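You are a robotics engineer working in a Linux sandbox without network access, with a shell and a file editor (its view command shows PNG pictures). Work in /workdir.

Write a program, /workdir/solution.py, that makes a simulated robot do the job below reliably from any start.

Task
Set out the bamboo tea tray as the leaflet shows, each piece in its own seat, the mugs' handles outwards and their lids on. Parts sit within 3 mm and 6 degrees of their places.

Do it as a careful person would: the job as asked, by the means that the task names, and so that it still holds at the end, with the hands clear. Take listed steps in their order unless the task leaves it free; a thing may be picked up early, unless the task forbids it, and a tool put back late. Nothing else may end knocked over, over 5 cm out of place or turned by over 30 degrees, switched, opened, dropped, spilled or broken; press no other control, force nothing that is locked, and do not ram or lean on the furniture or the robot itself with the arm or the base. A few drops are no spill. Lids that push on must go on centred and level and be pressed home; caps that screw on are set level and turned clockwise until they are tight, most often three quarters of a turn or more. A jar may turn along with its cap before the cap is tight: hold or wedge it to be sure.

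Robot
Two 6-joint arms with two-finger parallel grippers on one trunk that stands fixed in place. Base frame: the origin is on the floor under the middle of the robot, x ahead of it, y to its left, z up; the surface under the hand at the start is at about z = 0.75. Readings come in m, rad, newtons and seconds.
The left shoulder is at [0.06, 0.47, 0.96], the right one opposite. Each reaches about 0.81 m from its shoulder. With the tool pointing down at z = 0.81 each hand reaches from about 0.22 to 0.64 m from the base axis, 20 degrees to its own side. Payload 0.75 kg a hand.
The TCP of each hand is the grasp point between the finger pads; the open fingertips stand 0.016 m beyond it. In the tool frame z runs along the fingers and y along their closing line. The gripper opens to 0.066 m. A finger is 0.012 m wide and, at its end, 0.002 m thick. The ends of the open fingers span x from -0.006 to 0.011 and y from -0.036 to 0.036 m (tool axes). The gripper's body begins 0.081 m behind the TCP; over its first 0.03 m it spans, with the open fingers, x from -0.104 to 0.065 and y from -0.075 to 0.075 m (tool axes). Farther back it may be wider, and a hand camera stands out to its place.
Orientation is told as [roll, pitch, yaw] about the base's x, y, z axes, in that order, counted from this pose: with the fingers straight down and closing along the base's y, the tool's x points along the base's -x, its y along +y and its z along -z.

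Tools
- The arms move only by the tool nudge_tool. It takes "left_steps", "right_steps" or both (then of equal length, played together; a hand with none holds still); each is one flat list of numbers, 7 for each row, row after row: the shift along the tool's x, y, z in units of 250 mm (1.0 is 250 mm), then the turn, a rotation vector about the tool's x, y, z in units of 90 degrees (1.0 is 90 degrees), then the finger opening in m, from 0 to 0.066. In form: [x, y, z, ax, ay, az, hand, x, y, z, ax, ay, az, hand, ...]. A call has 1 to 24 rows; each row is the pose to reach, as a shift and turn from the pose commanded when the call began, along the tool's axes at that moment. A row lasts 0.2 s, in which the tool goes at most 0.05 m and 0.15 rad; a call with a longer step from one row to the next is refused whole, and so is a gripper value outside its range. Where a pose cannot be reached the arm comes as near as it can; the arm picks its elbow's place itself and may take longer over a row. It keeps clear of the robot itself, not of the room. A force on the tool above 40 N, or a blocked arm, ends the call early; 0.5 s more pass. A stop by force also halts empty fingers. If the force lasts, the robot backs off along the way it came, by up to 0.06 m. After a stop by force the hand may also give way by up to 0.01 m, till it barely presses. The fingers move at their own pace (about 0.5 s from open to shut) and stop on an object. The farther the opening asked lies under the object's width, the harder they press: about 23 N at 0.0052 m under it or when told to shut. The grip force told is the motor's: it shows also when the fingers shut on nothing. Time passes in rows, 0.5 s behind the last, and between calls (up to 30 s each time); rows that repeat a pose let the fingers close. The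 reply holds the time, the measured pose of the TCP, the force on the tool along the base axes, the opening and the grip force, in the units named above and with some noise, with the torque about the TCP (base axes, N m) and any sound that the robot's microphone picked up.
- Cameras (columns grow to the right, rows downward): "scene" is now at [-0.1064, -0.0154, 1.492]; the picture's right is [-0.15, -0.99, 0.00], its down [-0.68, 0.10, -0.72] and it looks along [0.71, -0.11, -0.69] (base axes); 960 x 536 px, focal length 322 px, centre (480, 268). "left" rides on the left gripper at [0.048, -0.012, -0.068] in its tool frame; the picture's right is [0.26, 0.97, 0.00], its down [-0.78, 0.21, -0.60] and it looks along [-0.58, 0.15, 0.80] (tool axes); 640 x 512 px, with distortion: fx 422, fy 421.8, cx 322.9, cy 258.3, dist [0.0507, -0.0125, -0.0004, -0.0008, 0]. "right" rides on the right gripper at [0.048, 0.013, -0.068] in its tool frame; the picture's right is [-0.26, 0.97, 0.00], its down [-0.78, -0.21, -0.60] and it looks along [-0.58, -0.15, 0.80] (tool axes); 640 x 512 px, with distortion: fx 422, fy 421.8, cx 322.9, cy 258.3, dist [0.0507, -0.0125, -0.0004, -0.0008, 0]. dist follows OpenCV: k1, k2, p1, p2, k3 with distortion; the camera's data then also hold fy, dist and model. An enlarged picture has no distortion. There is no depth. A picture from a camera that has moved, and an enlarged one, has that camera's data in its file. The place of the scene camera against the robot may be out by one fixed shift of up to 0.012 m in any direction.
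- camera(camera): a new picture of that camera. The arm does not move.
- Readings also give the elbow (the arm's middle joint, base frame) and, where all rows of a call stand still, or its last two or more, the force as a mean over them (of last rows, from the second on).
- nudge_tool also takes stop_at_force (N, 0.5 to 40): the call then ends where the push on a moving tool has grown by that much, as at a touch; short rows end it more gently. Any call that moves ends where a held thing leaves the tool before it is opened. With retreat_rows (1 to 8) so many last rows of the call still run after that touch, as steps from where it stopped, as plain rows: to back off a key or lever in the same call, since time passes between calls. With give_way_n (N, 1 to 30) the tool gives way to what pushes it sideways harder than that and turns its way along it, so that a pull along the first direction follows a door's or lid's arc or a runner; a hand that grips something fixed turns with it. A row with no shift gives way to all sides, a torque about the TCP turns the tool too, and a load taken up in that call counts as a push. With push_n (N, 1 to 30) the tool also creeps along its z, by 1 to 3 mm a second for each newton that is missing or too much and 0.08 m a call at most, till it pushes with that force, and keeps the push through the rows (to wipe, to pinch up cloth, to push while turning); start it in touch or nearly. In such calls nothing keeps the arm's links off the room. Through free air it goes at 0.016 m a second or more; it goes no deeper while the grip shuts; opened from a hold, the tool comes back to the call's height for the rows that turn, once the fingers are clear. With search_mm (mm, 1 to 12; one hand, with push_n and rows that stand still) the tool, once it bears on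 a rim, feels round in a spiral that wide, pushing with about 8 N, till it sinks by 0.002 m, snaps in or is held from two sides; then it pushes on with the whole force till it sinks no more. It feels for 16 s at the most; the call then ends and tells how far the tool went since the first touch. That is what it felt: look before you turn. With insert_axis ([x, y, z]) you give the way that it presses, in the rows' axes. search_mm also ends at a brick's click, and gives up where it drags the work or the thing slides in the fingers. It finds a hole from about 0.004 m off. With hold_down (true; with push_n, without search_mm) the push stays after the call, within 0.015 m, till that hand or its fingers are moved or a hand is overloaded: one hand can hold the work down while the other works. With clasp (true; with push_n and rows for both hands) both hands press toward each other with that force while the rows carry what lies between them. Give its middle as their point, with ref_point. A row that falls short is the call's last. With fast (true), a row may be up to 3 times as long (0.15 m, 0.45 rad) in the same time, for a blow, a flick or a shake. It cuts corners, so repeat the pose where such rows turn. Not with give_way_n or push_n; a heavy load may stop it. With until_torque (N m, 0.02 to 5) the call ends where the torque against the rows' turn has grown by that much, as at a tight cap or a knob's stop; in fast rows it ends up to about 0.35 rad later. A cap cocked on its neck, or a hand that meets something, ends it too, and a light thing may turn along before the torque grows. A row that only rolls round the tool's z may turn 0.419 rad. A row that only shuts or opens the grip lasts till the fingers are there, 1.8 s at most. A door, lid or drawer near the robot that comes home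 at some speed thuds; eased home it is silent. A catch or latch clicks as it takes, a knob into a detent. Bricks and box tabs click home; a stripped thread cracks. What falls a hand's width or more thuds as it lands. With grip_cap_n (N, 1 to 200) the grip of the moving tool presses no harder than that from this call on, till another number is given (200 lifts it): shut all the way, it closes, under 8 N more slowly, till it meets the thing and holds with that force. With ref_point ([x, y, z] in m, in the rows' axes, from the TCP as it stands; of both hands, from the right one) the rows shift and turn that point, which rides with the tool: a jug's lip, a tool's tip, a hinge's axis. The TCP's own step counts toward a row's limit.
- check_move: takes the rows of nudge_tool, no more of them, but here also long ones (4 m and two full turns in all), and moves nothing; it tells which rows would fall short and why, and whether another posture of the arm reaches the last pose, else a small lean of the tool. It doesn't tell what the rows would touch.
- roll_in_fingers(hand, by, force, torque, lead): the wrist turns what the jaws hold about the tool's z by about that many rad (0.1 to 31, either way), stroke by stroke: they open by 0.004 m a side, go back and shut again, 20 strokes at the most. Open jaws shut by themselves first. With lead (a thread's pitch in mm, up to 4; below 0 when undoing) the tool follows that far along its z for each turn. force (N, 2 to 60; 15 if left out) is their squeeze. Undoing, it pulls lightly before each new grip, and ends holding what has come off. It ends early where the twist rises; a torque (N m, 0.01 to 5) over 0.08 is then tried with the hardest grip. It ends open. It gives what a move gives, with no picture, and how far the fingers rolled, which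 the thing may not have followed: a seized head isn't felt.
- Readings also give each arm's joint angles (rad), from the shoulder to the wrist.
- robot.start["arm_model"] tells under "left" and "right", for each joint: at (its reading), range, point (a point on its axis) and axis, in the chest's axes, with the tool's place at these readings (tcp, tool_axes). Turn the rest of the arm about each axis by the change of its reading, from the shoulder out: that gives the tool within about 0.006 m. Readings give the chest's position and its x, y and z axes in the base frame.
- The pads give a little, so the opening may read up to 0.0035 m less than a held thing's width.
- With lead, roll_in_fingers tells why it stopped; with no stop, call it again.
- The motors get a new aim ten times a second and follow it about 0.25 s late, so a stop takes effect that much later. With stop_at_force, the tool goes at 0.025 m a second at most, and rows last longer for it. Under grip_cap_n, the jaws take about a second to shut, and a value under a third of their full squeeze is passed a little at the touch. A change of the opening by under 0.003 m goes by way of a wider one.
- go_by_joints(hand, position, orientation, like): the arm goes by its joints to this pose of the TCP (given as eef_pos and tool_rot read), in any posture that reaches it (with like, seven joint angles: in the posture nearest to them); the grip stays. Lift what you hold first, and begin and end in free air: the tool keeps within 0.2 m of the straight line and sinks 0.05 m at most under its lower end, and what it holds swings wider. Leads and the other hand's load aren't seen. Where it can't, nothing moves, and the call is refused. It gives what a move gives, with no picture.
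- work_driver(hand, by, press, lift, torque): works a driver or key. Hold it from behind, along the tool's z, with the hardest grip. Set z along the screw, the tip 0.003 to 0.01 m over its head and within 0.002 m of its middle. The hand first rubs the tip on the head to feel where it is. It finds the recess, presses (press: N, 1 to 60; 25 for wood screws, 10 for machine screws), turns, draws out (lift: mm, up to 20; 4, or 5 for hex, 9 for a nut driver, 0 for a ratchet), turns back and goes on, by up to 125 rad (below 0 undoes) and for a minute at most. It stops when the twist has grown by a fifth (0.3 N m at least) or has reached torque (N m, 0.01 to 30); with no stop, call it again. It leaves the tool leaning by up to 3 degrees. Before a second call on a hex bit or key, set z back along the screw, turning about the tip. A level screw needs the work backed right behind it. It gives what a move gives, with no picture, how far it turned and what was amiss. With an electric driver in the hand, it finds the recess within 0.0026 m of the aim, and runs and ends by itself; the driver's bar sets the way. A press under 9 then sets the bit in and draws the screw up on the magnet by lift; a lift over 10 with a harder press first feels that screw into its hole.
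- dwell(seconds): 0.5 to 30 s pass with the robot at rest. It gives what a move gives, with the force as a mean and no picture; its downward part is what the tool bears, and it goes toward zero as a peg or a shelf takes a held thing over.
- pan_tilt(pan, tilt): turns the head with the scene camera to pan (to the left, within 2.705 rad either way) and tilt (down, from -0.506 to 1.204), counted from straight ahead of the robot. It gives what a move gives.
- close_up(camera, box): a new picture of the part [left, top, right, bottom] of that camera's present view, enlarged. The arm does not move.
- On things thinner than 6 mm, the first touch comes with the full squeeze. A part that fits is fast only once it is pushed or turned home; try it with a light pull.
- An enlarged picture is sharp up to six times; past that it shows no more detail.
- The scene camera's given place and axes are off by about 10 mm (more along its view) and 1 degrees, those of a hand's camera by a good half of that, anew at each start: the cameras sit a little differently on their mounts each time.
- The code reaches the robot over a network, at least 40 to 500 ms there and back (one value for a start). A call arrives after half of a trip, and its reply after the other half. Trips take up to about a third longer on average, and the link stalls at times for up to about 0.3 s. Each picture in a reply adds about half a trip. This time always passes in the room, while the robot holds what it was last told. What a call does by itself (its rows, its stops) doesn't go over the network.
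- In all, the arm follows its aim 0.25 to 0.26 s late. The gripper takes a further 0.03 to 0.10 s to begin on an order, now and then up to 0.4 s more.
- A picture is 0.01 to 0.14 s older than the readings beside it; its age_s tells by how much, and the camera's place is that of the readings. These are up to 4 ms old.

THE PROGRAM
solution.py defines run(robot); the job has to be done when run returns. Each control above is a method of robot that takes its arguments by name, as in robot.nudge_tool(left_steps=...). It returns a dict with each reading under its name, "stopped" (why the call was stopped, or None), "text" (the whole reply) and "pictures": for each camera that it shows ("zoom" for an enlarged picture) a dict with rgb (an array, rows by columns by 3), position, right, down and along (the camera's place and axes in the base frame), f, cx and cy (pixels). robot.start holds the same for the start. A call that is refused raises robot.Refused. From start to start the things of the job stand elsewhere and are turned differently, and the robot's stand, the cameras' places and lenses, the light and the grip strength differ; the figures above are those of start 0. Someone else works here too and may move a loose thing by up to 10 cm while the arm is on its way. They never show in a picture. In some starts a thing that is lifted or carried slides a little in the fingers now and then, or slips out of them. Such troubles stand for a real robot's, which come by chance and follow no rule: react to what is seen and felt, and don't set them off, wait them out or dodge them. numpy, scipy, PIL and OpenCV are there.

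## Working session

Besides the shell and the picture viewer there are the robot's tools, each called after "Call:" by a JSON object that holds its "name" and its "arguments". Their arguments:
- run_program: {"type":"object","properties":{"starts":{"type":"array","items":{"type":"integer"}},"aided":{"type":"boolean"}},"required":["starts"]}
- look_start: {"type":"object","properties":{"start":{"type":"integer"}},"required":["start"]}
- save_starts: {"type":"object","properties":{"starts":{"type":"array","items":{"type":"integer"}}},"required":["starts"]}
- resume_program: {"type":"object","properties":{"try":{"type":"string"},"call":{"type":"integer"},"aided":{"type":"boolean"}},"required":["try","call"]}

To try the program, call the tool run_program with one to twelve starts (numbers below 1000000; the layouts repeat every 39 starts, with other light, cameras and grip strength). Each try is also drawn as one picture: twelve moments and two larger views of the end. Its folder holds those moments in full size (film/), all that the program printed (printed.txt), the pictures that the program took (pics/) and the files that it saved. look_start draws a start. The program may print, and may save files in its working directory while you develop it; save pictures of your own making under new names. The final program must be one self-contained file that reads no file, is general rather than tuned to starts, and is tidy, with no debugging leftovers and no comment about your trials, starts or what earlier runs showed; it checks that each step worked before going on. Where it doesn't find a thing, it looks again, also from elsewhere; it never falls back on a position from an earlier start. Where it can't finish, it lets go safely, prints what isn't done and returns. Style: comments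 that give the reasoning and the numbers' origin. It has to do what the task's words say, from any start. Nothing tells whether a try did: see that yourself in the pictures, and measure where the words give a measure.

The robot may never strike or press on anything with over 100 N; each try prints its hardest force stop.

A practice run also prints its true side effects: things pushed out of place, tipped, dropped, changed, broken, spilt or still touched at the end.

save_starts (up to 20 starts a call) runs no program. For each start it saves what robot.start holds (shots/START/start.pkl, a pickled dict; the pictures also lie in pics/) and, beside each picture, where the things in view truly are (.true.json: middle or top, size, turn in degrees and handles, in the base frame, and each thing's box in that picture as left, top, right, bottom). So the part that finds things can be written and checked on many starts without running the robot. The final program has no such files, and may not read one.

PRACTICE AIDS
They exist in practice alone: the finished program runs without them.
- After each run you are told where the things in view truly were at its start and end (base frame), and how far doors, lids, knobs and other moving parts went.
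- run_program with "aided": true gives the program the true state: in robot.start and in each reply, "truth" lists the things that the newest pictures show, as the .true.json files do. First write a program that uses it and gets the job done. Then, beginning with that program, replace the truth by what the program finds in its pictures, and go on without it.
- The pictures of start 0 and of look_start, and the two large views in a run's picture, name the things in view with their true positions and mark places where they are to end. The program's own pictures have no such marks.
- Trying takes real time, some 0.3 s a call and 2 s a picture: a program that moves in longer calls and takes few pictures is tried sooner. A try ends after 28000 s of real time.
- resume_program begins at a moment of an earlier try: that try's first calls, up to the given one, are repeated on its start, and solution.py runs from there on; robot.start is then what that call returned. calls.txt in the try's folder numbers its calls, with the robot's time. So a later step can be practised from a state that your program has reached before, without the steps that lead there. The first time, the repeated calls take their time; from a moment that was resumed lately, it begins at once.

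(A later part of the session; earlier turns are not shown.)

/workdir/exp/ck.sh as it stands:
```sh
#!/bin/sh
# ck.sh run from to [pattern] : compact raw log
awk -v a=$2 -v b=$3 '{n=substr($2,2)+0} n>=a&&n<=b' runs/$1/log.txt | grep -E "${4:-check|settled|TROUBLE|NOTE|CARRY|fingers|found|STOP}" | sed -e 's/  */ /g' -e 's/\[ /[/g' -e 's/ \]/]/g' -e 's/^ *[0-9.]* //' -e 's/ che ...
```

View /workdir/tmp/a.png

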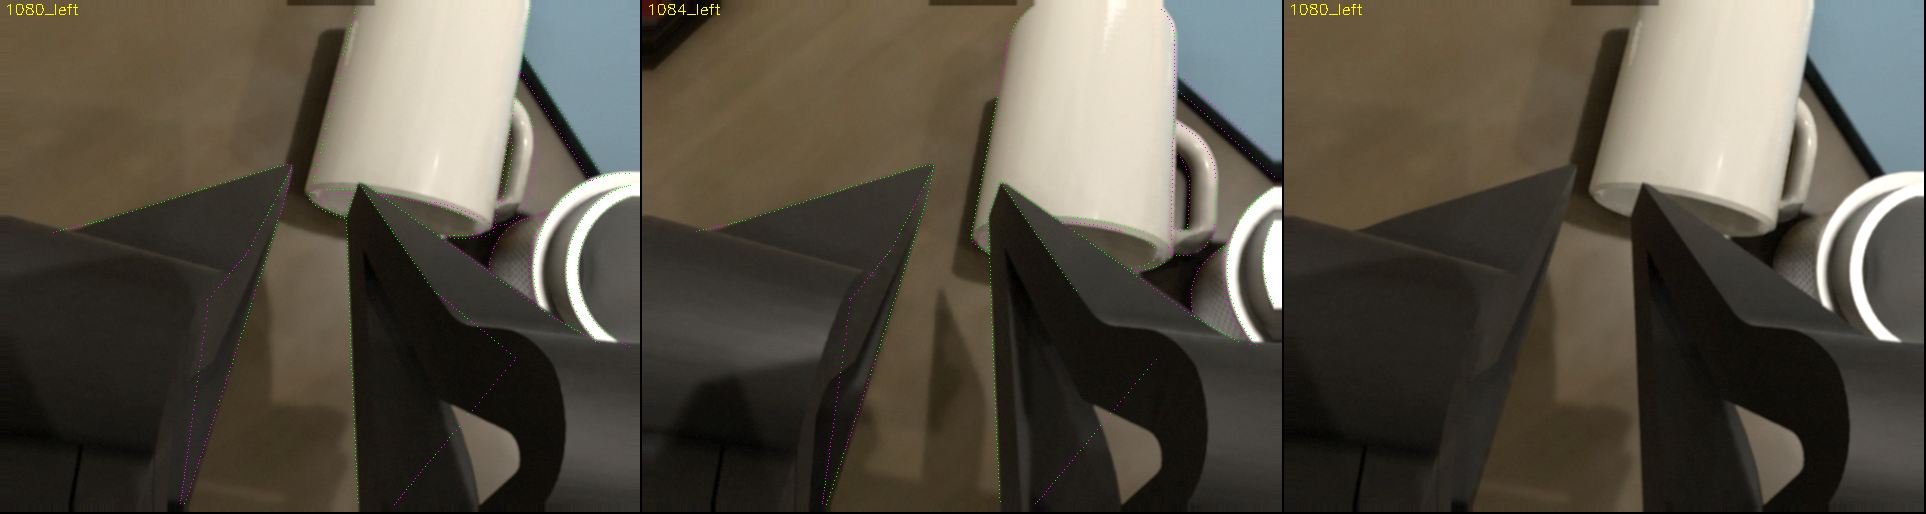

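```bash
cd /workdir && W=210 exp/ck.sh 016_start14 853 950 'move|NOTE|check|CARRY|fingers|TEXT|STOP' | sed 's/pace [0-9.]* //; s/dq \[[^]]*\]//' | cut -c1-190 | grep -v "^c[0-9]* TEXT stopped"; sed -n '/^class Fit/,$p' src/d_view.py
```

```text
c853 T 0.89 s[-0. 0. 0.1 -0.1 1.2 0.2] e[2.5 1.9 -0.4] tilt 0/0
c853 CARRY mug [706.6 128.1 791.1] tilt 47 seat [-62. 96. 8.] left cost 12.9 w63 pad[-3.3 12.3 36.] lean 51>40 HAND right cost 0.0 w5 pad[24.1 19.6 73.2] lean 41>10 seat drop 0 cpu 229
c856 move l miss [0.2 0.7 -5.]  F [-2.6 -0.4 -0.2] w 65.9
c858 NOTE handle turned 9.3 True
c859 move l miss [0.9 1.1 -2.3]  F [-1.7 0.2 -0.9] w 65.9
c860 T 0.59 e[2.2 5.1 1.9] tilt 48/48
c861 move l miss [1. 0.1 0.7]  F [1.8 -1. -2.] w 65.9
c862 move l miss [0.8 0.4 3.1]  F [7.9 -2.2 -1.8] w 65.9
c863 move l miss [-0. 0.9 -1.3]  F [-3.7 0.8 0.] w 65.9
c864 fingers l asked 0.0 read 56.7
c865 fingers l asked 66.7 read 65.9
c866 move l miss [-0.2 -0.9 -1.2]  F [-7. 1.4 -0.2] w 65.9
c868 move l miss [1. -0.5 -0.4]  F [0.8 0.8 0.8] w 65.9
c870 move r miss [-0.3 -0.6 0.2]  F [2.6 -0.8 0.4] w 66.0
c872 move r miss [0.3 -0.6 -0.4]  F [-1.6 -0.1 -0.6] w 66.0
c877 CARRY mug [710.3 123.4 790.3] tilt 47 seat [-62. 96. 8.] left cost 13.3 w63 pad[-6.3 11. 36.] lean 48>20 HAND right cost 0.0 w5 pad[25.5 17.8 73.2] lean 50>20 seat drop 0 cpu 256
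c879 move l miss [-0.1 -0.9 3.5]  F [3.9 -2.1 -1.5] w 65.9
c882 move l miss [0.3 -0.3 -0.3]  F [4.8 -2.5 -0.1] w 65.9
c883 T 0.79 e[0.8 4.7 0.5] tilt 51/51
c884 move l miss [0.6 -0.4 0.9]  F [11.6 -5.6 -0.7] w 65.9
c885 fingers l asked 0.0 read 60.7
c886 move l miss [-0.9 -1.3 1.1]  F [3.9 -2. -2.7] w 60.7
c887 STOPPED stopped in row 8 (left hand): the arm was blocked; the commanded pose is now the measured one
c887 TEXT stops so far: 1 | stopped in row 8 (left hand): the arm was blocked; the commanded pose is now the measured one
c887 TROUBLE in move stopped in row 8 (left hand): the arm was blocked; the commanded pose is now the measured one
c888 TEXT stops so far: 1
c888 move l miss [-2.3 0.3 -13.2]  F [2. -2. -3.8] w 60.7
c891 T 0.93 h[0.9 1.2 0.2 2.4 1.1 0.2] e[1.7 4.9 0.1] tilt 54/54
c894 CARRY mug [704.6 131.9 903.1] tilt 54 seat [-62. 96. 8.] left cost 4.3 w62 pad[-5.5 11.4 33.3] lean 40>20 HAND right cost 0.0 w5 pad[-22. -22. 73.2] lean 49>20 seat drop 0 cpu 267
c895 STOPPED stopped in row 8 (left hand): the force on the tool passed its limit at 40 N (the readings are from after the stop); the commanded pose is now the measured one
c895 TEXT stops so far: 2, the hardest at 40 N | stopped in row 8 (left hand): the force on the tool passed its limit at 40 N (the readings are from after the stop); the commanded pose is no
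c895 TROUBLE in move stopped in row 8 (left hand): the force on the tool passed its limit at 40 N (the readings are from after the stop); the commanded pose is now the measured one
c896 TEXT stops so far: 2, the hardest at 40 N
c896 move l miss [-4.1 1.8 -29.6]  F [-15. 7.1 -5.3] w 60.7
c899 T 0.81 h[-0.8 -0.6 -0.1 -1.1 -0.4 0.8] e[0.4 4. 0.7] tilt 57/57
c902 NOTE set_down mug
c903 TEXT stops so far: 2, the hardest at 40 N
c903 move l miss [-1.2 -1.3 0.8]  F [11. -6.2 -1.4] w 60.7
c904 TEXT stops so far: 2, the hardest at 40 N
c904 move l miss [1.2 -0.6 0.6]  F [-6. 3. -3.] w 60.7
c905 TEXT stops so far: 2, the hardest at 40 N
c905 fingers l asked 70.7 read 66.1
c906 TEXT stops so far: 2, the hardest at 40 N
c906 move l miss [-1.2 -0.8 2.6]  F [13. -7.9 0.2] w 66.1
c907 TEXT stops so far: 2, the hardest at 40 N
c908 TEXT stops so far: 2, the hardest at 40 N
c908 move l miss [0.2 -0.2 0.6]  F [0.5 -0.4 -1.1] w 66.1
c913 CARRY mug [658.2 41. 775.9] tilt 88 seat [-62. 96. 8.] left cost 15.8 w63 pad[-3.1 11.5 33.9] lean 43>60 HAND right cost 0.0 w5 pad[25.5 17.8 73.2] lean 55>20 seat drop 0 cpu 287
c914 TEXT stops so far: 2, the hardest at 40 N
c915 TEXT stops so far: 2, the hardest at 40 N
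c915 move l miss [0.2 1.1 -1.5]  F [-2.4 1.2 -0.6] w 66.1
c918 TEXT stops so far: 2, the hardest at 40 N
c918 move l miss [-1.3 0.7 0.7]  F [4.6 -3.7 -1.2] w 66.1
c919 T 0.93 e[1.1 4.1 -0.] tilt 89/89
c920 TEXT stops so far: 2, the hardest at 40 N
c920 move l miss [-0. -0. 1.1]  F [5.8 -3.6 -2.] w 66.1
c921 TEXT stops so far: 2, the hardest at 40 N
c921 move l miss [-0.3 0.7 -0.4]  F [-2.7 1. -1.8] w 66.1
c922 TEXT stops so far: 2, the hardest at 40 N
c922 fingers l asked 0.0 read 62.5
c923 TEXT stops so far: 2, the hardest at 40 N
c923 move l miss [-0.6 -1.2 1.9]  F [4.7 -3.5 -3.3] w 59.9
c924 STOPPED stopped in row 7 (left hand): the arm was blocked; the commanded pose is now the measured one
c924 TEXT stops so far: 3, the hardest at 40 N | stopped in row 7 (left hand): the arm was blocked; the commanded pose is now the measured one
c924 TROUBLE in move stopped in row 7 (left hand): the arm was blocked; the commanded pose is now the measured one
c925 STOPPED stopped in row 11 (left hand): the arm was blocked; the commanded pose is now the measured one
c925 TEXT stops so far: 4, the hardest at 40 N | stopped in row 11 (left hand): the arm was blocked; the commanded pose is now the measured one
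c925 TROUBLE in move stopped in row 11 (left hand): the arm was blocked; the commanded pose is now the measured one
c926 TEXT stops so far: 4, the hardest at 40 N
c926 move l miss [-1.5 0.1 -0.2]  F [6.8 -4.8 -5.9] w 59.9
c929 T 0.98 h[-4.3 -0.9 3.8 -2.4 -2.7 -1.9] e[0.3 4.8 0.5] tilt 95/95
c932 CARRY mug [647.2 55. 886.5] tilt 95 seat [-62. 96. 8.] left cost 5.5 w61 pad[-5.2 14.2 35.] lean 37>60 HAND right cost 0.0 w5 pad[17.8 25.5 73.2] lean 57>20 seat drop 0 cpu 304
c933 STOPPED stopped in row 5 (left hand): the force on the tool passed its limit at 40 N (the readings are from after the stop); the commanded pose is now the measured one
c933 TEXT stops so far: 5, the hardest at 40 N | stopped in row 5 (left hand): the force on the tool passed its limit at 40 N (the readings are from after the stop); the commanded pose is no
c933 TROUBLE in move stopped in row 5 (left hand): the force on the tool passed its limit at 40 N (the readings are from after the stop); the commanded pose is now the measured one
c934 TEXT stops so far: 5, the hardest at 40 N
c934 move l miss [-0.9 0.5 -12.9]  F [7.5 -4.9 -4.2] w 60.3
c937 T 0.97 h[-0.1 -0.2 0. 0.2 -0.2 -0.4] e[0.6 4.5 0.4] tilt 99/99
c940 NOTE set_down mug
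c941 TEXT stops so far: 5, the hardest at 40 N
c941 move l miss [-0.4 0. -4.]  F [11.1 -8. 0.5] w 60.3
c944 T 0.95 h[-0.2 -0.3 0.1 0.1 -0.2 -0.4] e[0.1 4.7 0.6] tilt 99/99
c947 CARRY mug [634. 68.7 893.8] tilt 99 seat [-62. 96. 8.] left cost 5.5 w61 pad[-5.4 14.3 34.9] lean 34>60 HAND right cost 0.0 w5 pad[17.8 25.5 73.2] lean 57>20 seat drop 0 cpu 320
c948 TEXT stops so far: 5, the hardest at 40 N
c949 TEXT stops so far: 5, the hardest at 40 N
c949 move l miss [0. 0.1 -0.6]  F [-0.5 -0.2 -4.3] w 59.7
class Fit:
    """A body's pose fitted to one view, starting from a guess with a covariance in its own axes.

    support: the share of its visible edges that the picture confirms, with the right colours.
    presence: the same, or in any colours less the 0.12 that these gain by chance, if that is more.
    info, pull: curvature and slope of the picture's likelihood at the fitted pose.
    """

    FEWEST = 14  # edge points; fewer say nothing about a body

    def __init__(self, view, mesh, pose, prior, others):
        self.pose, self.support, self.presence = pose, 0.0, 0.0
        self.offset, self.info = np.zeros(6), np.zeros((6, 6))
        stiffness = np.linalg.inv(prior)
        doubt = prior
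        for attempt in range(5):
            edges = Edges(view, Body(mesh, self.pose), others)
            self.count, self.total = len(edges), edges.total
            if self.count < self.FEWEST:
                self.support = 0.0
                return
            own = twist_map(self.pose)
            slopes = edges.gradients(edges.normals) @ own
            step = np.zeros(6)
            if attempt == 0:
                step, doubt = self.slide(edges, own, prior)
            step = self.settle(edges, slopes, step, doubt, stiffness)
            self.offset += step
            self.pose = self.pose @ small_pose(step)
            moved = np.abs(slopes @ step).max()
            if moved < 1.5:
                break
            doubt = prior * min(1.0, (0.3 * moved) ** 2 / np.sum(slopes @ prior * slopes, axis=1).mean())
        self.pull = stiffness @ self.offset
        self.presence = max(self.support, edges.outlined(slopes @ step).mean() - 0.12)

    def score(self):
        """Confirmed edge points less a charge for all, so that hiding some gains nothing."""
        return (self.presence - 0.3) * self.count / max(self.total, 1)

    def evidence(self):
        """How much of the picture a found thing explains; most things stand upright."""
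        return (self.merit - 0.35) * self.count / max(self.total / 500, 1) * (1.3 if self.pose[2, 2] > 0.85 else 1.0)

    @staticmethod
    def slide(edges, own, prior):
        """Where the guess is vague, first finds the shift of the whole outline."""
        across = np.array([edges.gradients(np.tile(way, (len(edges), 1))).mean(axis=0)
                           for way in np.eye(2)]) @ own
        spread = across @ prior @ across.T
        if np.diag(spread).max() < 2.5 ** 2:
            return np.zeros(6), prior
        shift, pitch = edges.best_shift(spread)
        gain = prior @ across.T @ np.linalg.inv(spread + pitch ** 2 * np.eye(2))
        return gain @ shift, prior - gain @ across @ prior

    def settle(self, edges, slopes, step, doubt, stiffness):
        """Pairs points with steps in colour, ever more narrowly, and solves for the pose."""
        own = twist_map(self.pose)
        shifts = np.column_stack([edges.gradients(np.tile(way, (len(edges), 1))) @ own @ step
                                  for way in np.eye(2)])
        spread = np.sqrt(np.sum(slopes @ doubt * slopes, axis=1))
        edges.search(shifts, int(min(2.5 * np.percentile(spread + 0.8 * edges.tolerance, 85), 24)))
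        # Errors of model and blur run alike along an edge: some 60 points count, to half a pixel.
        worth = min(1.0, 60 / len(edges)) / (0.5 * edges.tolerance) ** 2
        for narrowing in 0.65 ** np.arange(8):
            width = np.hypot(narrowing * spread, 0.7 * edges.tolerance)
            offsets, trust = edges.matches(slopes @ step, width)
            weighted = slopes.T * trust * worth * (0.7 * edges.tolerance / width)
            self.info = weighted @ slopes
            step = np.linalg.solve(self.info + stiffness, weighted @ offsets - stiffness @ self.offset)
        self.confirmed, self.pixels = edges.confirmed(slopes @ step), edges.pixels + shifts
        self.support = self.confirmed.mean()
        return step
```

```bash
cd /workdir && W=200 exp/ck.sh 016_start6 660 784 'see [0-9]*_[lr]|found|refind|NOTE|CARRY|TROU|plan|SURVEY' | cut -c1-130 | awk '/see/ && !/mug|spo/ {next} {print}' | head -60;  W=170 exp/ck.sh 016_start1 802 824 'see [0-9]*_[lr]|found|refind|NOTE|check|CARRY|fingers|TROU|move r' | sed 's/dq \[[^]]*\]//'
```

```text
c662 see 662_left tra:0.95 spo:1.00
c663 see 663_rightzoom tra:0.90 lefmat:0.93 org:0.88 spo:0.76 inf:0.62 lid:0.84 grecar:0.67
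c664 plan cpu 0.0 NO ROUTE ['spoon']
c674 found divider 0.64 [438.6 -120.3 783.5] tilt 0 e[3.6 1.7 -0.5] tilt 0/0
c675 SURVEY missing ['spoon'] cpu 18
c675 NOTE hunt ['spoon']
c677 see 677_left lefmat:0.84 mug:0.95 mug:0.86 inf:0.96 inf:0.99 tra:0.82
c679 see 679_left lefmat:0.96 mug:1.00 inf:0.86
c682 see 682_left lefmat:0.58 tra:0.81 mug:0.97 inf:0.93 mug:0.82
c684 see 684_left tra:0.84 rigmat:0.86 spo:0.97 org:0.86 div:0.89 mil:0.91 mil:0.94 div:0.93 redcar:0.98
c699 see 699_left lefmat:0.79 mug:0.89 mug:0.83 inf:0.75 lid:0.93 inf:0.69 tra:0.91
c703 see 703_left tra:0.83 lefmat:0.85 spo:0.77 inf:0.69 lid:0.75 mug:0.78
c705 see 705_left tra:0.91 rigmat:0.87 org:0.84 spo:0.94 lid:0.77 div:0.79 div:0.95 mil:1.00 mil:0.88 redcar:0.91
c707 see 707_left rigmat:0.74 tra:0.91 org:0.86 grecar:0.85 spo:0.91 redcar:0.97 yelcar:0.89 div:0.92 div:0.94 mil:0.99 mil:0.89
c714 plan cpu 0.0 NO ROUTE ['spoon']
c714 NOTE clearing None cpu 0.0
c720 found divider 0.64 [438.5 -120.4 783.5] tilt 0 e[3.5 1.6 -0.5] tilt 0/0
c721 SURVEY missing ['spoon'] cpu 16
c721 NOTE hunt ['spoon']
c723 see 723_left lefmat:0.90 mug:0.95 mug:0.88 inf:0.83 inf:0.83 tra:0.83
c723 found spoon 0.61 [539.5 294.3 770.2] tilt 153 e[-141.5 -67.7 14.2] tilt 153/0
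c725 see 725_left lefmat:0.84 mug:0.95 inf:0.91
c728 see 728_left lefmat:0.78 mug:0.95 tra:0.76 spo:0.28! inf:0.90
c731 see 731_left tra:0.83 rigmat:0.93 spo:1.00 redcar:0.92 mil:0.94
c747 see 747_left lefmat:0.87 spo:0.19! mug:0.95 inf:0.78 mug:0.83 tra:0.86 lid:0.85 inf:0.65
c749 see 749_left lefmat:0.79 mug:0.82 lid:0.81 inf:0.82 mug:0.74
c751 see 751_left tra:0.89 lefmat:0.95 spo:0.77 inf:0.71 org:0.82 lid:0.73 grecar:0.75 rigmat:0.87 mil:0.68 mil:0.86
c753 see 753_left tra:0.91 rigmat:0.92 spo:0.88 org:0.85 lid:0.79 grecar:0.96 sugsti:0.79 mil:0.88
c762 plan cpu 0.8 NO ROUTE ['spoon']
c762 NOTE clearing mug cpu 14.4
c762 CARRY mug [597.7 348.9 801.2] tilt 0 seat [0. 0. 0.] left cost 0.2 w5 pad[-29.5 9.9 73.2] lean 0>0 relay [445.8 513.7 758.4] 
c766 NOTE glance False ['spoon'] cpu 0.6
c766 TROUBLE in pick something has been moved
c775 found divider 0.65 [438.4 -120.4 783.5] tilt 0 e[3.4 1.6 -0.5] tilt 0/0
c776 SURVEY missing ['spoon'] cpu 13
c776 plan cpu 0.0 NO ROUTE ['spoon']
c776 NOTE clearing None cpu 0.0
c779 found divider 0.64 [438.4 -120.4 783.4] tilt 1 e[3.4 1.6 -0.6] tilt 1/0
c780 SURVEY missing ['spoon'] cpu 12
c780 NOTE hunt ['spoon']
c782 see 782_left lefmat:0.86 mug:0.84 mug:0.88 inf:0.70 tra:0.69 inf:0.74
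c802 T 0.81 s[0. -0. 0.2 -0.2 1.4 0.3] e[-2.2 4. -0.3] tilt 0/0
c802 CARRY infuser [341.9 143.5 790.1] tilt 0 seat [0. 0. 33.] right cost 1.0 w56 pad[0. 0.2 59.7] lean 30>30 seat drop 0 cpu 188
c807 move r pace 30.0 miss [0.4 -0.9 -0.5]  F [4.3 13.6 0.5] w 65.5
c809 see 809_right lefmat:0.90 inf:0.77 tra:0.83 lid:0.70
c809 refind infuser True cpu 0.4
c810 move r pace 10.0 miss [-0. 0.4 -0.5]  F [3.8 7.5 0.4] w 65.5
c811 see 811_right lefmat:0.90 inf:0.77 tra:0.85 lid:0.69
c811 T 0.77 e[-3.1 3.5 0.1] tilt 0/0
c812 move r pace 3.8 miss [-0.4 0.4 0.4]  F [-1.3 -4.6 -2.] w 65.5
c813 fingers r asked 0.0 read 61.7
c813 TROUBLE in pick the right hand missed the infuser
c814 fingers r asked 71.7 read 66.1
c815 move r pace 10.0 miss [0.9 -0. -0.8]  F [-2.3 -9.1 -1.1] w 66.1
c818 move r pace 30.0 miss [-0.2 -0.1 0.2]  F [-1.6 -1.5 -2.7] w 66.1
c822 found infuser 0.89 [308.3 168.8 790.2] tilt 0 e[-3.7 3.8 0.2] tilt 0/0
c823 CARRY infuser [308.3 168.8 790.2] tilt 0 seat [0. 0. 33.] right cost 1.9 w56 pad[0. -0.8 61.9] lean 40>40 seat drop 0 cpu 194
```

```bash
cd /workdir && python3 exp/ov.py 016_start6 0.75 0 677r 682r 723r 728r 674r 782r; cat src/g_search.py
```

```text
# --------------------------------------------------------------------------
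# Finding things whose place is not known.  Colour tells where to try, outlines
# of the ways a thing can lie are slid over these spots, and the best are fitted.
# --------------------------------------------------------------------------

# Each paint's two hue numbers and their scatter, measured inside fitted outlines.
# The first three are the backdrop, by which a camera's colour cast is judged.
HUES = {COUNTER: (0.26, 0.06, 0.06, 0.025), BAMBOO: (0.49, 0.11, 0.08, 0.03),
        FELT: (-0.28, 0.06, 0.05, 0.025), WOOD: (0.60, -0.035, 0.2, 0.04),
        CHINA: (0.02, 0.03, 0.10, 0.025), FOIL: (-0.66, 0.03, 0.12, 0.04),
        RED: (0.74, -0.32, 0.18, 0.08), YELLOW: (0.92, 0.35, 0.15, 0.07),
        GREEN: (-0.05, 0.46, 0.12, 0.10)}
# Leans in degrees, each with the number of directions to try it in: upright,
# then lying or propped on a mat's edge, then propped on anything.
LEANS = ([(0, 1)], [(0, 1), (16, 6)], [(32, 9), (50, 12)])


@functools.cache
def stances(kind, stage):
    """The orientations to try for a thing at a stage of the search."""
    if kind.is_board:
        return [turn(a * Z) for a in np.arange(-30, 31, 3) * DEG]
    step = min(13 * MM / kind.mesh.radius, 20 * DEG) * (1.5 if stage == 2 else 1.0)
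    yaws = np.linspace(0, 2 * np.pi, 2 * round(np.pi / step), endpoint=False)
    found = {}
    for rest, (lean, count) in itertools.product(kind.rests[:1 if stage == 0 else 9], LEANS[stage]):
        for way, yaw in itertools.product(np.arange(count) * 2 * np.pi / count, yaws):
            rot = turn(lean * DEG * (turn(way * Z) @ X)) @ turn(yaw * Z) @ upright_turn(rest)
            if kind.spins == 0 or kind.twins:
                key = 4 * rot[:, 2]
            elif kind.name in ("spoon", "organiser"):  # a long thing's roll hardly shows
                key = np.concatenate([rest, 7 * rot[:, kind.spins - 1]])
            else:
                key = 4 * np.concatenate([np.outer(axis, axis).ravel() for axis in rot.T])
            found.setdefault(tuple(np.round(key, 0) + 0.0), rot)
    return list(found.values())


def silhouette(view, bodies):
    """The pixels that some bodies cover."""
    mask = np.zeros(view.size[::-1], np.uint8)
    for body in bodies:
        points, triangles = apply(body.pose, body.mesh.points), body.mesh.triangles
        corners = np.round(view.pixels(points).clip(-9e3, 9e3)).astype(np.int32)[triangles]
        shown = (view.local(points)[triangles, 2].min(axis=1) > 0.003) & np.all(
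            (corners.max(axis=1) >= 0) & (corners.min(axis=1) < view.size), axis=1)
        for triangle in corners[shown]:
            cv2.fillConvexPoly(mask, triangle, 1)
    return mask


def widened(mask, pixels):
    return cv2.dilate(mask, np.ones((2 * pixels + 1,) * 2, np.uint8))


class Search:
    """One picture, made ready for looking for things in it."""

    WAYS = 8  # directions of edges

    def __init__(self, view, scene):
        self.view, self.scene = view, scene
        light, hue = brightness_and_hue(log_colour(cv2.GaussianBlur(view.soft, (0, 0), 0.5)))
        grid = np.moveaxis(np.indices(view.size // 4), 0, -1).swapaxes(0, 1) * 4 + 1.5
        foot, top = (view.on_level(grid, TABLE_Z + z) for z in (0, 70 * MM))
        area = scene.on_counter(foot) | scene.on_counter(top) & (foot[..., 0] > top[..., 0] - 0.1)
        area &= view.rays(grid) @ view.pose[2, :3] < 0
        self.free = cv2.resize(area.astype(np.uint8), view.size, interpolation=cv2.INTER_NEAREST) > 0
        self.cover([body for body in scene.bodies() if body not in scene.boards])
        self.explained = np.zeros(self.free.shape, np.uint8)
        for board in scene.boards:
            if board.known:
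                u, v = np.round(Edges(view, board, [], 2.0, 3000).pixels).astype(int).T
                self.explained[v, u] = 1
        self.explained = widened(self.explained, 2)
        hue = (hue - self.colour_cast(hue[self.free][::7])).astype(np.float32)
        near = np.array([1 / (1 + ((hue[..., 0] - a) / wide) ** 2 / 3
                              + ((hue[..., 1] - b) / narrow) ** 2 / 3) ** 4
                         for a, b, wide, narrow in HUES.values()])
        self.paints = dict(zip(HUES, (near / (near.sum(axis=0) + 0.005)).astype(np.float16)))
        layers = np.dstack([light, 1.6 * hue]).astype(np.float32)
        dx, dy = (cv2.Sobel(layers, cv2.CV_32F, k, 1 - k) / 4 for k in (1, 0))
        steps = np.array([np.sum((float(np.cos(a)) * dx + float(np.sin(a)) * dy) ** 2, axis=-1)
                          for a in np.arange(self.WAYS) * np.pi / self.WAYS])
        strongest = steps.max(axis=0) + 1e-9
        self.steps = (255 * (steps / strongest) ** 4 * strongest / (strongest + 0.07 ** 2)).astype(np.uint8)

    @staticmethod
    def colour_cast(hues):
        """The least shift that brings the most pixels onto the backdrop's hues."""
        counts = np.histogram2d(*hues.T, bins=(200, 100), range=((-1, 1), (-0.5, 0.5)))[0]
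        counts = np.sqrt(cv2.GaussianBlur(counts, (0, 0), 1.5, sigmaY=3) / max(len(hues), 1))
        i, j = np.mgrid[-22:23, -12:13]
        score = sum(counts[i + round(100 * a) + 100, j + round(100 * b) + 50]
                    for a, b, _, _ in list(HUES.values())[:3]) * np.exp(-(i ** 2 + j ** 2) / 900)
        return (np.array([i.flat[score.argmax()], j.flat[score.argmax()]]) + 0.5) / 100

    def cover(self, bodies):
        self.free &= widened(silhouette(self.view, bodies), 1) == 0

    def paint_of(self, colours):
        return sum(self.paints[colour].astype(np.float32) for colour in colours) * self.free

    def painted(self, kind, pose):
        """How much more of a thing's colour there is inside its outline than just outside."""
        inside = silhouette(self.view, [Body(kind.mesh, pose)])
        around = (widened(inside, 5) > widened(inside, 2)) & self.free
        paint, shown = self.paint_of(kind.colours), (inside > 0) & self.free
        return (paint[shown].sum() / max(shown.sum(), 0.3 * inside.sum(), 1)
                - paint[around].sum() / max(around.sum(), 1))

    def spots(self, kind, most):
        """Pixels about which there is much of a thing's colour, each with its promise."""
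        view = self.view
        scale = view.focal / np.linalg.norm(view.on_level(view.centre, TABLE_Z + kind.mesh.middle[2])
                                            - view.pose[:3, 3])
        shrink = max(1.0, scale * kind.girth / 6)
        reach = scale * kind.mesh.radius / shrink
        for colour in kind.colours:
            paint = cv2.resize(self.paint_of([colour]), None, fx=1 / shrink, fy=1 / shrink,
                               interpolation=cv2.INTER_AREA)
            # Colour that goes on far beyond the thing's size belongs to something larger.
            paint = (cv2.GaussianBlur(paint, (0, 0), 0.25 * scale * kind.girth / shrink)
                     - (not kind.is_board) * cv2.GaussianBlur(paint, (0, 0), reach))
            for _ in range(most):
                _, top, _, at = cv2.minMaxLoc(paint)
                if top < 0.13:
                    break
                cv2.circle(paint, at, round(reach), 0, -1)
                pixel = np.minimum((np.array(at) + 0.5) * shrink, view.size - 1)
                whole = view.inside(pixel, 0.7 * reach * shrink)
                yield top * (1.0 if whole else 0.5) * (1.0 if colour == kind.colours[0] else 0.6), pixel

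    def resting(self, kind, rot, pixel):
        """The pose in which a thing lies on what is under it, with its middle at a pixel."""
        middle = rot @ kind.mesh.middle
        height = TABLE_Z + middle[2] - (kind.skin @ rot[2]).min()
        height -= self.scene.gap(kind, pose_of(rot, self.view.on_level(pixel, height) - middle))
        return pose_of(rot, self.view.on_level(pixel, height) - middle)

    def guesses(self, kind, spot, stage):
        """The best few poses about a spot, by how their outlines and colour suit the picture."""
        view = self.view
        level = self.resting(kind, np.eye(3), spot)
        radius = view.focal * kind.mesh.radius / view.local(apply(level, kind.mesh.middle))[2]
        pitch, half = max(radius / 22, 1.0), 56  # a window about the spot, one cell per pitch
        width = 2 * half + 1
        warp = np.column_stack([pitch * np.eye(2), spot - half * pitch])

        def window(image):
            cut = cv2.warpAffine(image, warp, (width, width),
                                 flags=cv2.INTER_NEAREST | cv2.WARP_INVERSE_MAP)
            return cv2.GaussianBlur(cut.astype(np.float32), (0, 0), 0.8)

        def cells(points):
            return (np.round((view.pixels(points) - spot) / pitch).clip(-35, 35).astype(int)
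                    + half) @ [1, width]

        steps = np.ravel([window(widened(step, round(pitch / 2))) for step in self.steps]) / 255
        paint = window(self.paint_of(kind.colours)).ravel()
        shifts = np.array([(u, v) for u in range(-20, 21) for v in range(-20, 21)
                           if u * u + v * v < 400 and (u + v) % 2 == 0])
        moves, inner, scored = shifts @ [1, width], kind.skin[::len(kind.skin) // 30], []
        for rot in stances(kind, stage):
            middle = rot @ kind.mesh.middle
            height = level[2, 3] + middle[2] - (kind.skin @ rot[2]).min()
            pose = pose_of(rot, view.on_level(spot, height) - middle)
            points, normals = outline_points(view, Body(kind.mesh, pose), 2.0, 70)
            if len(points) > 10:
                ways = np.round(np.arctan2(normals[:, 1], normals[:, 0]) * self.WAYS / np.pi)
                edge = cells(points) + ways.astype(int) % self.WAYS * width ** 2
                score = (steps[edge[:, None] + moves].mean(axis=0)
                         + 0.5 * paint[cells(apply(pose, inner))[:, None] + moves].mean(axis=0))
                scored.append((score.max(), rot, spot + pitch * shifts[score.argmax()]))
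        scored.sort(key=lambda entry: -entry[0])
        chosen = [(rot, pixel) for _, rot, pixel in scored if rot[2, 2] > 0.9][:1]
        for _, rot, pixel in scored:
            if len(chosen) < 2 + 2 * stage and all(kind.apart(rot, r) > 25 * DEG for r, _ in chosen):
                chosen.append((rot, pixel))
        return [self.resting(kind, rot, pixel) for rot, pixel in chosen]

    def tried(self, kind, pose, prior):
        """A fit, with a merit that also asks for the right colour and for room to lie there."""
        link = np.linalg.solve(twist_map(pose), self.view.camera.sway())
        if not self.scene.tray.known:  # till then the camera's own place is in doubt too
            prior = prior + link @ self.scene.belief.cov @ link.T
        fit = Fit(self.view, kind.mesh, pose, prior, self.scene.bodies())
        fit.view, fit.merit = self.view, 0.0
        if fit.support > 0.3 and self.scene.has_room(kind, fit.pose):
            u, v = np.round(fit.pixels).clip(0, self.view.size - 1).astype(int).T
            fresh = 1 - np.average(self.explained[v, u], weights=fit.confirmed)
            whole = self.view.inside(self.view.pixels(apply(fit.pose, kind.skin))).mean()
            fit.parts = (fit.support, self.painted(kind, fit.pose), fit.count / fit.total, fresh, whole)
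            fit.merit = fit.support * np.prod(np.clip(
                [self.painted(kind, fit.pose) / kind.plain, 0.55 + fit.count / fit.total,
                 1.4 * fresh, 0.1 + whole + 0.4 * kind.is_board], 0, 1))
        return fit

    def best(self, kind, spot, stage):
        """The fit about a spot that explains the most of the picture's edges."""
        prior = spreads(7 * DEG, 3 * MM, kind.mesh.middle)
        if kind.is_board:
            prior = spreads([0.005, 0.005, 0.04], [8 * MM, 8 * MM, 2 * MM])
        elif stage == 0:
            prior = spreads(np.array([1.5, 1.5, 7]) * DEG, np.array([3, 3, 1.5]) * MM, kind.mesh.middle)
        fits = [self.tried(kind, pose, prior) for pose in self.guesses(kind, spot, stage)]
        best = max(fits, key=Fit.evidence, default=None)
        if best and best.merit > 0.45:
            fits += [self.tried(kind, best.pose @ twin, prior) for twin in kind.twins]
        return max(fits, key=Fit.evidence, default=None)
```

View /workdir/tmp/a.png

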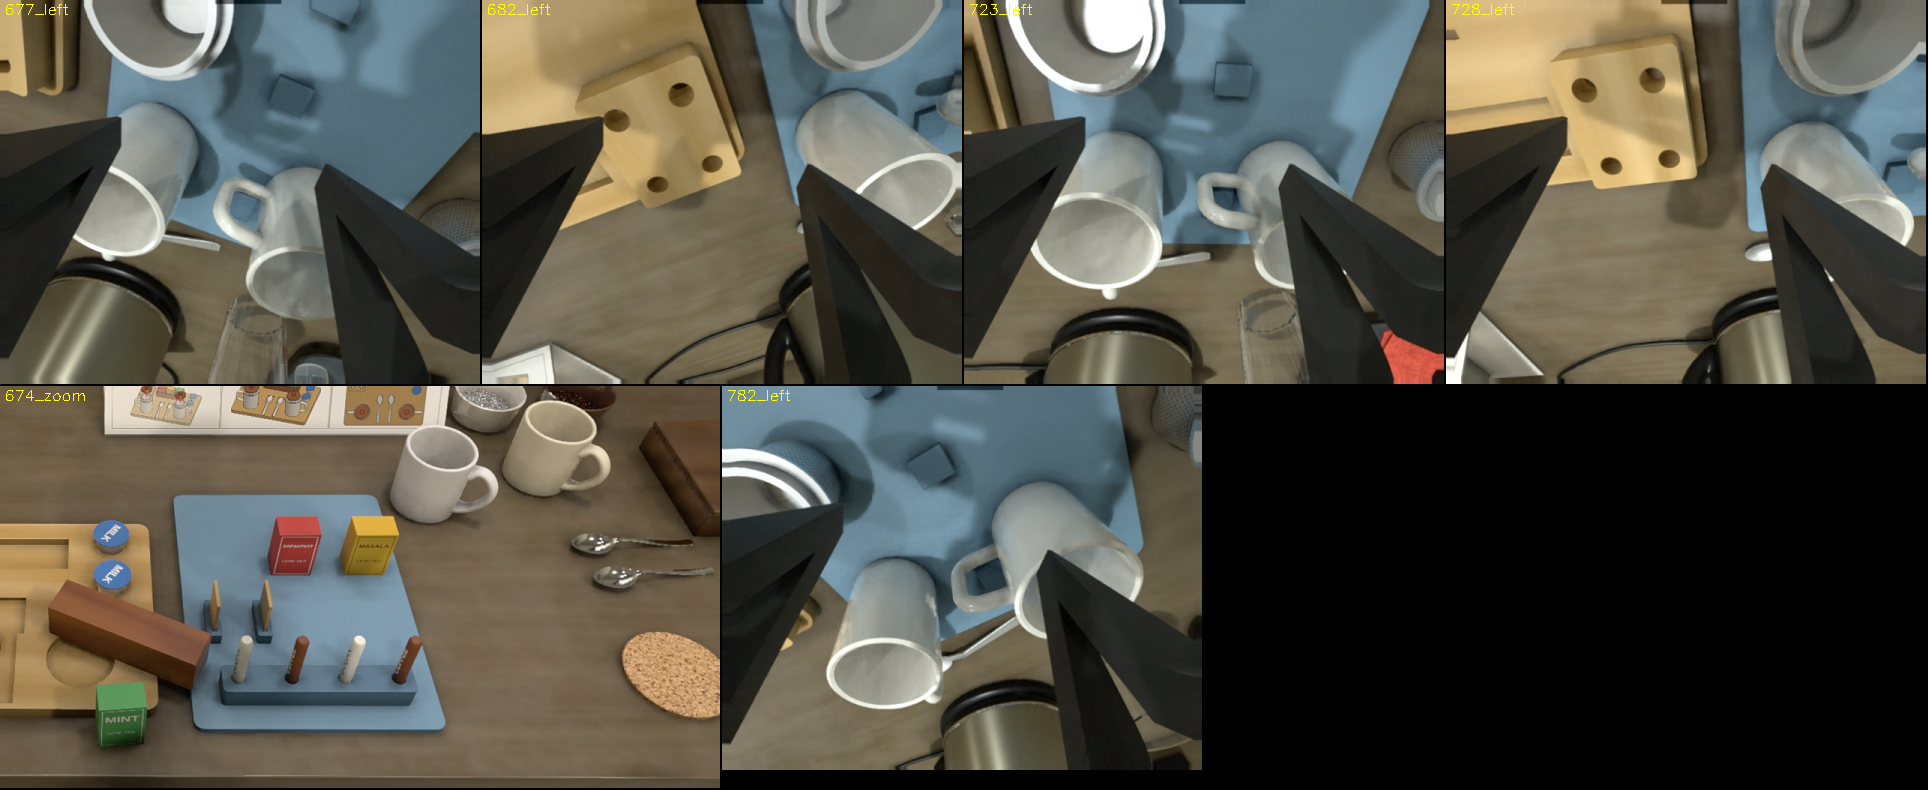

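```bash
cd /workdir && cat exp/t_plan.py; cat exp/dev.py | head -30; sed -n 140,270p src/c_things.py
```

```text
# t_plan.py run... : plays the whole job on the surveyed scene, by teleporting, and prints the routes
exec(open('/workdir/exp/dev.py').read(),globals()); src(*sorted(f[:-3] for f in os.listdir('/workdir/src') if f.endswith('.py')))
cv2.setNumThreads(1); np.set_printoptions(precision=0,suppress=True,linewidth=200)
def tilt(T): return np.degrees(np.arccos(np.clip(-T[2,2],-1,1)))
def legtext(l): return '%s%.1f w%.0f %.0f>%.0f%s'%(l.side[0].upper(),l.cost,l.width*1e3,tilt(l.gripped@l.grip),tilt(l.target@l.grip),(' H '+legtext(l.taker)) if l.taker else (' d%.0f'%(l.drop*1e3) if l.drop else '') if l.seated else ' relay')
def scene_from(run):
    f='/workdir/runs/%s/calibrated.pkl'%run
    d=pickle.load(open(f if os.path.exists(f) and os.environ.get('CAL') else '/workdir/runs/%s/survey.pkl'%run,'rb'))
    f='/workdir/shots/%s/pics/000_scene.true.json'%run.split('start')[1]; sh=np.zeros(3)
    if os.path.exists(f) and not os.environ.get('CAL'):
        T=json.load(open(f)); T=T if isinstance(T,list) else T['things']; sh=(np.array([t for t in T if 'bamboo' in t['name']][0]['centre'])-d['things'][0][2][:3,3])*[1,1,0]
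    sc=Scene(); sc.home=d['home']+sh; sc.clutter,sc.suspected,sc.open_ground=(np.roll(np.kron(x,np.ones((3,3),x.dtype)),np.round(sh[:2]/0.002).astype(int),(0,1)) for x in (d['clutter'],d.get('suspected',d['clutter']),d['ground']))
    for t,(n,k,p) in zip(sc.boards+sc.pieces,d['things']):
        if k: t.put(shifted(p,sh),np.eye(6)*1e-8); t.merit=1
        if k and n=='mug' and p[2,2]<0 and '14' in run[-2:]: t.put(pose_of(Rotation.from_matrix(np.array([[0.59,-0.36,-0.72],[0.37,0.92,-0.16],[0.72,-0.17,0.68]]).T).as_matrix(),[0.666,0.128,0.7705]),np.eye(6)*1e-8)
    if sc.home[0]>=0.47 and not os.environ.get('CAL'): sc.tray.local[0,3]-=min(0.04,sc.home[0]-0.44)
    return sc
def job_from(run):
    job=Job.__new__(Job); job.scene=sc=scene_from(run); job.steps=leaflet(sc.tray); job.seats=[s for st in job.steps for s in st]; job.rng=np.random.default_rng(0); job.arms=[]; return job
if __name__=='__main__':
  ims=[]
  for run in sys.argv[1:]:
    job=job_from(run); sc=job.scene; sc.tray.local[0,3]-=float(os.environ.get('PULL',0))*MM; out=[]; t0=time.time(); dead=set(); worst=[]; print('==',run,sc.home[:2]*1e3)
    for k in range(60):
        job.review()
        seats=next(filter(None,[[s for s in st if not s.piece and s.carrier() and s not in dead] for st in job.steps]),None)
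        if not seats: break
        f=job.next_route(seats) or job.next_route(seats)
        if not f:
            t1=time.time(); f=job.clearing_route(seats)
            if f:
                print('  CLEAR',f[0].piece.name,'for',seats[0].kind.name,legtext(f[1]),'%.0fs'%(time.time()-t1))
                for s in job.seats:
                    if s.piece is f[0].piece: s.piece=None
        if not f:
            out.append('NONE '+str([s.kind.name for s in seats])); dead|=set(seats)
            for s in seats:
                for p in sc.pieces:
                    if p.kind is s.kind and p not in [x.piece for x in job.seats]:
                        if not p.known: print('  unknown',p.name); continue
                        r=Route(sc,p,s,job.rng); g=r.grips; st=p.pose@r.likes
                        print('  ',p.name,p.middle*1e3,'tilt %.0f'%np.degrees(np.arccos(p.pose[2,2])),'seat',s.pose()[:3,3]*1e3,*['%s pick %d/%d seat %d/%d'%(side[0],np.isfinite(r.rate(side,g,st,0.04)).sum(),np.isfinite(effort(side,st[:,None]@g.poses,0.04)).sum(),np.isfinite(r.to_seat(side,g)).sum(),np.isfinite(effort(side,r.goals[:,None]@g.poses,s.depth+0.015)).sum()) for side in SIDES])
            h=Terrain(sc).levels[:,0].reshape(Terrain.SHAPE)[125:475,100:800][::-1,::-1]; im=cv2.applyColorMap(np.uint8(np.clip((h-0.75)*1700,0,255)),cv2.COLORMAP_TURBO); cv2.putText(im,run,(3,14),0,0.5,(255,255,255))
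            if len(dead)==len(seats): ims.append(im)
            continue
        r,l=f; worst.append((round(l.cost,1),r.piece.name)); out.append(r.piece.name[:3]+':'+legtext(l)); l=l.taker or l
        r.piece.put(l.target,np.eye(6)*1e-8,r.seat.carrier() if l.seated else None)
    print('  legs',len(worst),'worst',[(float(a),b) for a,b in sorted(worst)[::-1][:5]],'%.0fs'%(time.time()-t0))
    if os.environ.get('V'): print(' | '.join(out),'%.0fs'%(time.time()-t0))
  if ims: sheet('/workdir/tmp/%s.png'%os.environ.get('OUT','a'),ims,1500)
import json,pickle,glob,os,sys,time
def src(*names):
    for n in names: exec(compile(open('/workdir/src/'+n+'.py').read(),n,'exec'),globals())
def load(f):
    import cv2,numpy as np
    f=f[:-4] if f.endswith('.png') else f
    d=json.load(open(f+'.json')); d={k:np.array(v) if isinstance(v,list) else v for k,v in d.items()}; d['rgb']=cv2.imread(f+'.png')[...,::-1].copy(); return d
def draw(view,targets,bodies,k=1,gain=1.6,crop=None,spacing=3):
    im=(255*np.clip(view.rgb/255*gain,0,1)**0.8).astype(np.uint8)[...,::-1].copy()
    im=cv2.resize(im,None,fx=k,fy=k,interpolation=cv2.INTER_CUBIC if k>1 else cv2.INTER_AREA); P=[]
    for t in targets:
        e=Edges(view,t,[b for b in bodies if b is not t],spacing,1500)
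        if len(e):
            e.search(np.zeros((len(e),2)),3); off,w=e.matches(np.zeros(len(e)),1.0); P.append(e.pixels)
            for p,ww in zip((e.pixels+0.5)*k-0.5,w): cv2.circle(im,(int(round(p[0])),int(round(p[1]))),0 if k<2 else 1,(0,255,0) if ww>0.35 else (255,0,255),-1)
    if crop and P:
        P=np.vstack(P); a=np.maximum((P.min(0)-crop)*k,0).astype(int); b=((P.max(0)+crop)*k).astype(int); im=im[a[1]:b[1],a[0]:b[0]]
    return im
TRUE_NAME={'bamboo':'tray','infuser mug':'mug','tea infuser':'infuser','lid':'lid','spoon':'spoon','organiser':'organiser','divider':'divider','milk':'milk','breakfast':'red carton','masala':'yellow carton','mint':'green carton','sugar':'sugar stick','coffee':'coffee stick'}
def true_name(n):
    for k,v in TRUE_NAME.items():
        if k in n: return v
def compare(thing,truth):
    c=[t for t in truth if true_name(t['name'])==thing.name]
    if not c: return None
    t=min(c,key=lambda t:np.linalg.norm(np.array(t['centre'])-thing.middle)); return (thing.middle-t['centre'])*1e3,t
def sheet(out,ims,W=1700):
    rows=[[]]
    for i in ims:
        if sum(j.shape[1] for j in rows[-1])+i.shape[1]>W and rows[-1]: rows.append([])
    return Kind("organiser", patches, solids, [WOOD], 2, (Z, X, -Z), 0.08)


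def divider_kind():
    corners = (-17, -1.75, 0), (17, 1.75, 52)
    return Kind("divider", block(*corners, BAMBOO), [box(*corners)], [BAMBOO], 2, (Y,))


def carton_kind(name, colour):
    corners = (-13.5, -21.5, 0), (13.5, 21.5, 64)
    inked = np.array([[(x, y, z) for y in np.linspace(-12, 12, 17)]
                      for x in (-13.5, 13.5) for z in (45.5, 47, 48.5)])
    return Kind(name, block(*corners, colour), [box(*corners)], [colour], 2, (Z, X, Y), inked=inked * MM)


def milk_kind():
    profile = [(13.8, 0), (14.7, 1), (17.4, 25.2), (19.5, 25.2), (19.5, 26)]
    return Kind("milk", turned(profile, [CHINA, CHINA, FOIL, FOIL], 28),
                [ring(0, 15.5, 0, 13), ring(0, 17, 13, 25), ring(0, 19.5, 24.5, 26)],
                [FOIL, CHINA], 0, (Z, (0.98, 0, 0.19), -Z), 0.015)


def cup_patches():
    return turned([(28.3, 0), (31.9, 3.6), (34, 85), (30, 85), (28, 5)], [CHINA] * 3 + [dimmed(CHINA)])


def handle_patches():
    bend = np.linspace(0, np.pi / 2, 5)
    return tube([(31, 21.3)] + [(45.4 + 16.6 * np.sin(a), 41 - 16.6 * np.cos(a)) for a in bend]
                + [(50 + 12 * np.cos(a), 58.3 + 12 * np.sin(a)) for a in bend] + [(32, 70.3)], 4.9, CHINA)


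CUP, HANDLE = Mesh(cup_patches()), Mesh(handle_patches())


def mug_kind():
    solids = [ring(29.7, 33.8, 55, 85), ring(28.5, 33, 0, 55), ring(0, 31, 0, 5),
              box((33, -5, 18), (67, 5, 75))]
    rests = Z, (-0.45, 0.89, 0), -Z, (-0.74, 0, 0.67)  # the last is on its handle
    return Kind("mug", cup_patches() + handle_patches(), solids, [CHINA], 1, rests, 0.22, range(20, 360, 20))


def spoon_kind():
    def rim(scale, z):
        return at_height(circle(0, 0, scale, 28) * [20, 12.9] + [42, 0], z)

    def section(x, half, top):
        return np.array([(x, -half, top - 3), (x, half, top - 3), (x, half, top), (x, -half, top)])

    shine = (150, 148, 140)
    patches = lofted([rim(0.3, 0), rim(0.75, 2.6), rim(1, 6.4)], shine)
    patches += lofted([section(-61.5, 4.1, 3), section(-56, 5, 3.3), section(6.7, 2.6, 11.3),
                       section(23, 2.7, 7.3)], shine)
    solids = [box((22, -12, 1), (62, 12, 6.4)), box((-25, -3.3, 5), (22, 3.3, 11)),
              box((-62, -5, 0), (-25, 5, 7))]
    return Kind("spoon", patches, solids, [CHINA], 1, (Z, -Z))


def infuser_kind():
    profile = [(21.8, 0), (24, 2.3), (28, 52), (33, 52), (33, 54.5), (28, 54.5), (28, 64),
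               (24.5, 64), (21, 3)]
    patches = turned(profile, [dimmed(STEEL)] * 3 + [STEEL] * 4 + [dimmed(STEEL)])
    solids = [ring(24.5, 28, 30, 64), ring(22, 26, 0, 30), ring(0, 24, 0, 3), ring(26, 33, 52, 55.5)]
    return Kind("infuser", patches, solids, [CHINA], 0, (Z, (0.985, 0, 0.17), -Z), 0.05)


def lid_kind():
    profile = [(23, 0), (23, 5), (30, 5), (30, 10.1), (28.7, 11.4), (8, 11.4), (8, 26), (6, 28)]
    patches = turned(profile, [WOOD, WOOD, dimmed(WOOD), WOOD, WOOD, dimmed(WOOD), WOOD])
    solids = [ring(0, 23, 0, 5), ring(0, 30, 5, 11.4), ring(0, 8, 11, 28)]
    return Kind("lid", patches, solids, [WOOD], 0, (Z, (0.6, 0, -0.8)), 0.025)


KINDS = {kind.name: kind for kind in (
    tray_kind(), left_mat_kind(), right_mat_kind(), organiser_kind(), milk_kind(), mug_kind(),
    spoon_kind(), infuser_kind(), lid_kind(), divider_kind(),
    stick_kind("sugar stick", CHINA), stick_kind("coffee stick", WOOD), carton_kind("red carton", RED),
    carton_kind("yellow carton", YELLOW), carton_kind("green carton", GREEN))}


def distances(solids, points):
    """From each point to the nearest of some solids; negative inside."""
    nearest = np.full(len(points), np.inf)
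    for is_round, middle, half in solids:
        local = points - middle
        if is_round:
            over = np.column_stack([np.abs(np.hypot(local[:, 0], local[:, 1]) - half[1]) - half[0],
                                    np.abs(local[:, 2]) - half[2]])
        else:
            over = np.abs(local) - half
        outside = np.linalg.norm(np.maximum(over, 0), axis=1)
        nearest = np.minimum(nearest, outside + np.minimum(over.max(axis=1), 0))
    return nearest


# --------------------------------------------------------------------------
# The hand, in mm along the tool's axes, fitted to its outline in the pictures.
# --------------------------------------------------------------------------

# Sections of a finger: z, its span in x, and its inner and outer face counted
# from half the opening.  The inner face slopes by 6 degrees, so the tips grip.
FINGER = [(-47, -25.4, 24.6, 7.0, 26.6), (-30, -18.8, 17.7, 4.9, 23.1),
          (-10, -11.3, 14.0, 2.7, 14.0), (17.2, -1.2, 8.7, 0.0, 1.6)]
FINGER_ROOT = ((-28, 7.5, -66), (33, 28, -46))
PAD = np.array([3.7, 0, 14]) * MM  # where the tips bear on what they hold
PAD_GIVE = 0.8 * MM  # by so much the opening reads less than a held thing's width
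WIDE_OPEN = 66 * MM
HAND_BLOCKS = [((-26, -77, -100), (22, 77, -66)),  # rail
               ((-42, -35, -140), (30, 35, -93)),  # motor
               ((-108, -23, -136), (-40, 23, -92)),  # unused camera housing
               ((-36, -36, -235), (36, 36, -140))]  # wrist
CAMERA_BLOCK = ((22, -2, -92), (68, 28, -64))  # on the right hand; mirrored on the left


def finger_patches():
    return lofted([np.array([(a, inner, z), (b, inner, z), (b, outer, z), (a, outer, z)])
                   for z, a, b, inner, outer in FINGER], BLACK)


def both_fingers(patches, opening):
    return [patch for sign in (1, -1) for patch in
            moved(patches, np.diag([1, sign, 1]), (0, sign * opening / 2 / MM, 0))]


def hand_patches(side):
    camera = moved(block(*CAMERA_BLOCK, BLACK), np.diag([1, 1 if side == "right" else -1, 1]))
    return [patch for low, high in HAND_BLOCKS for patch in block(low, high, BLACK)] + camera


HANDS = {side: Mesh(hand_patches(side)) for side in SIDES}
LIMB = Mesh(block((-42, -42, -40), (42, 42, 340), BLACK))  # upper arm or forearm, from its joint on
```

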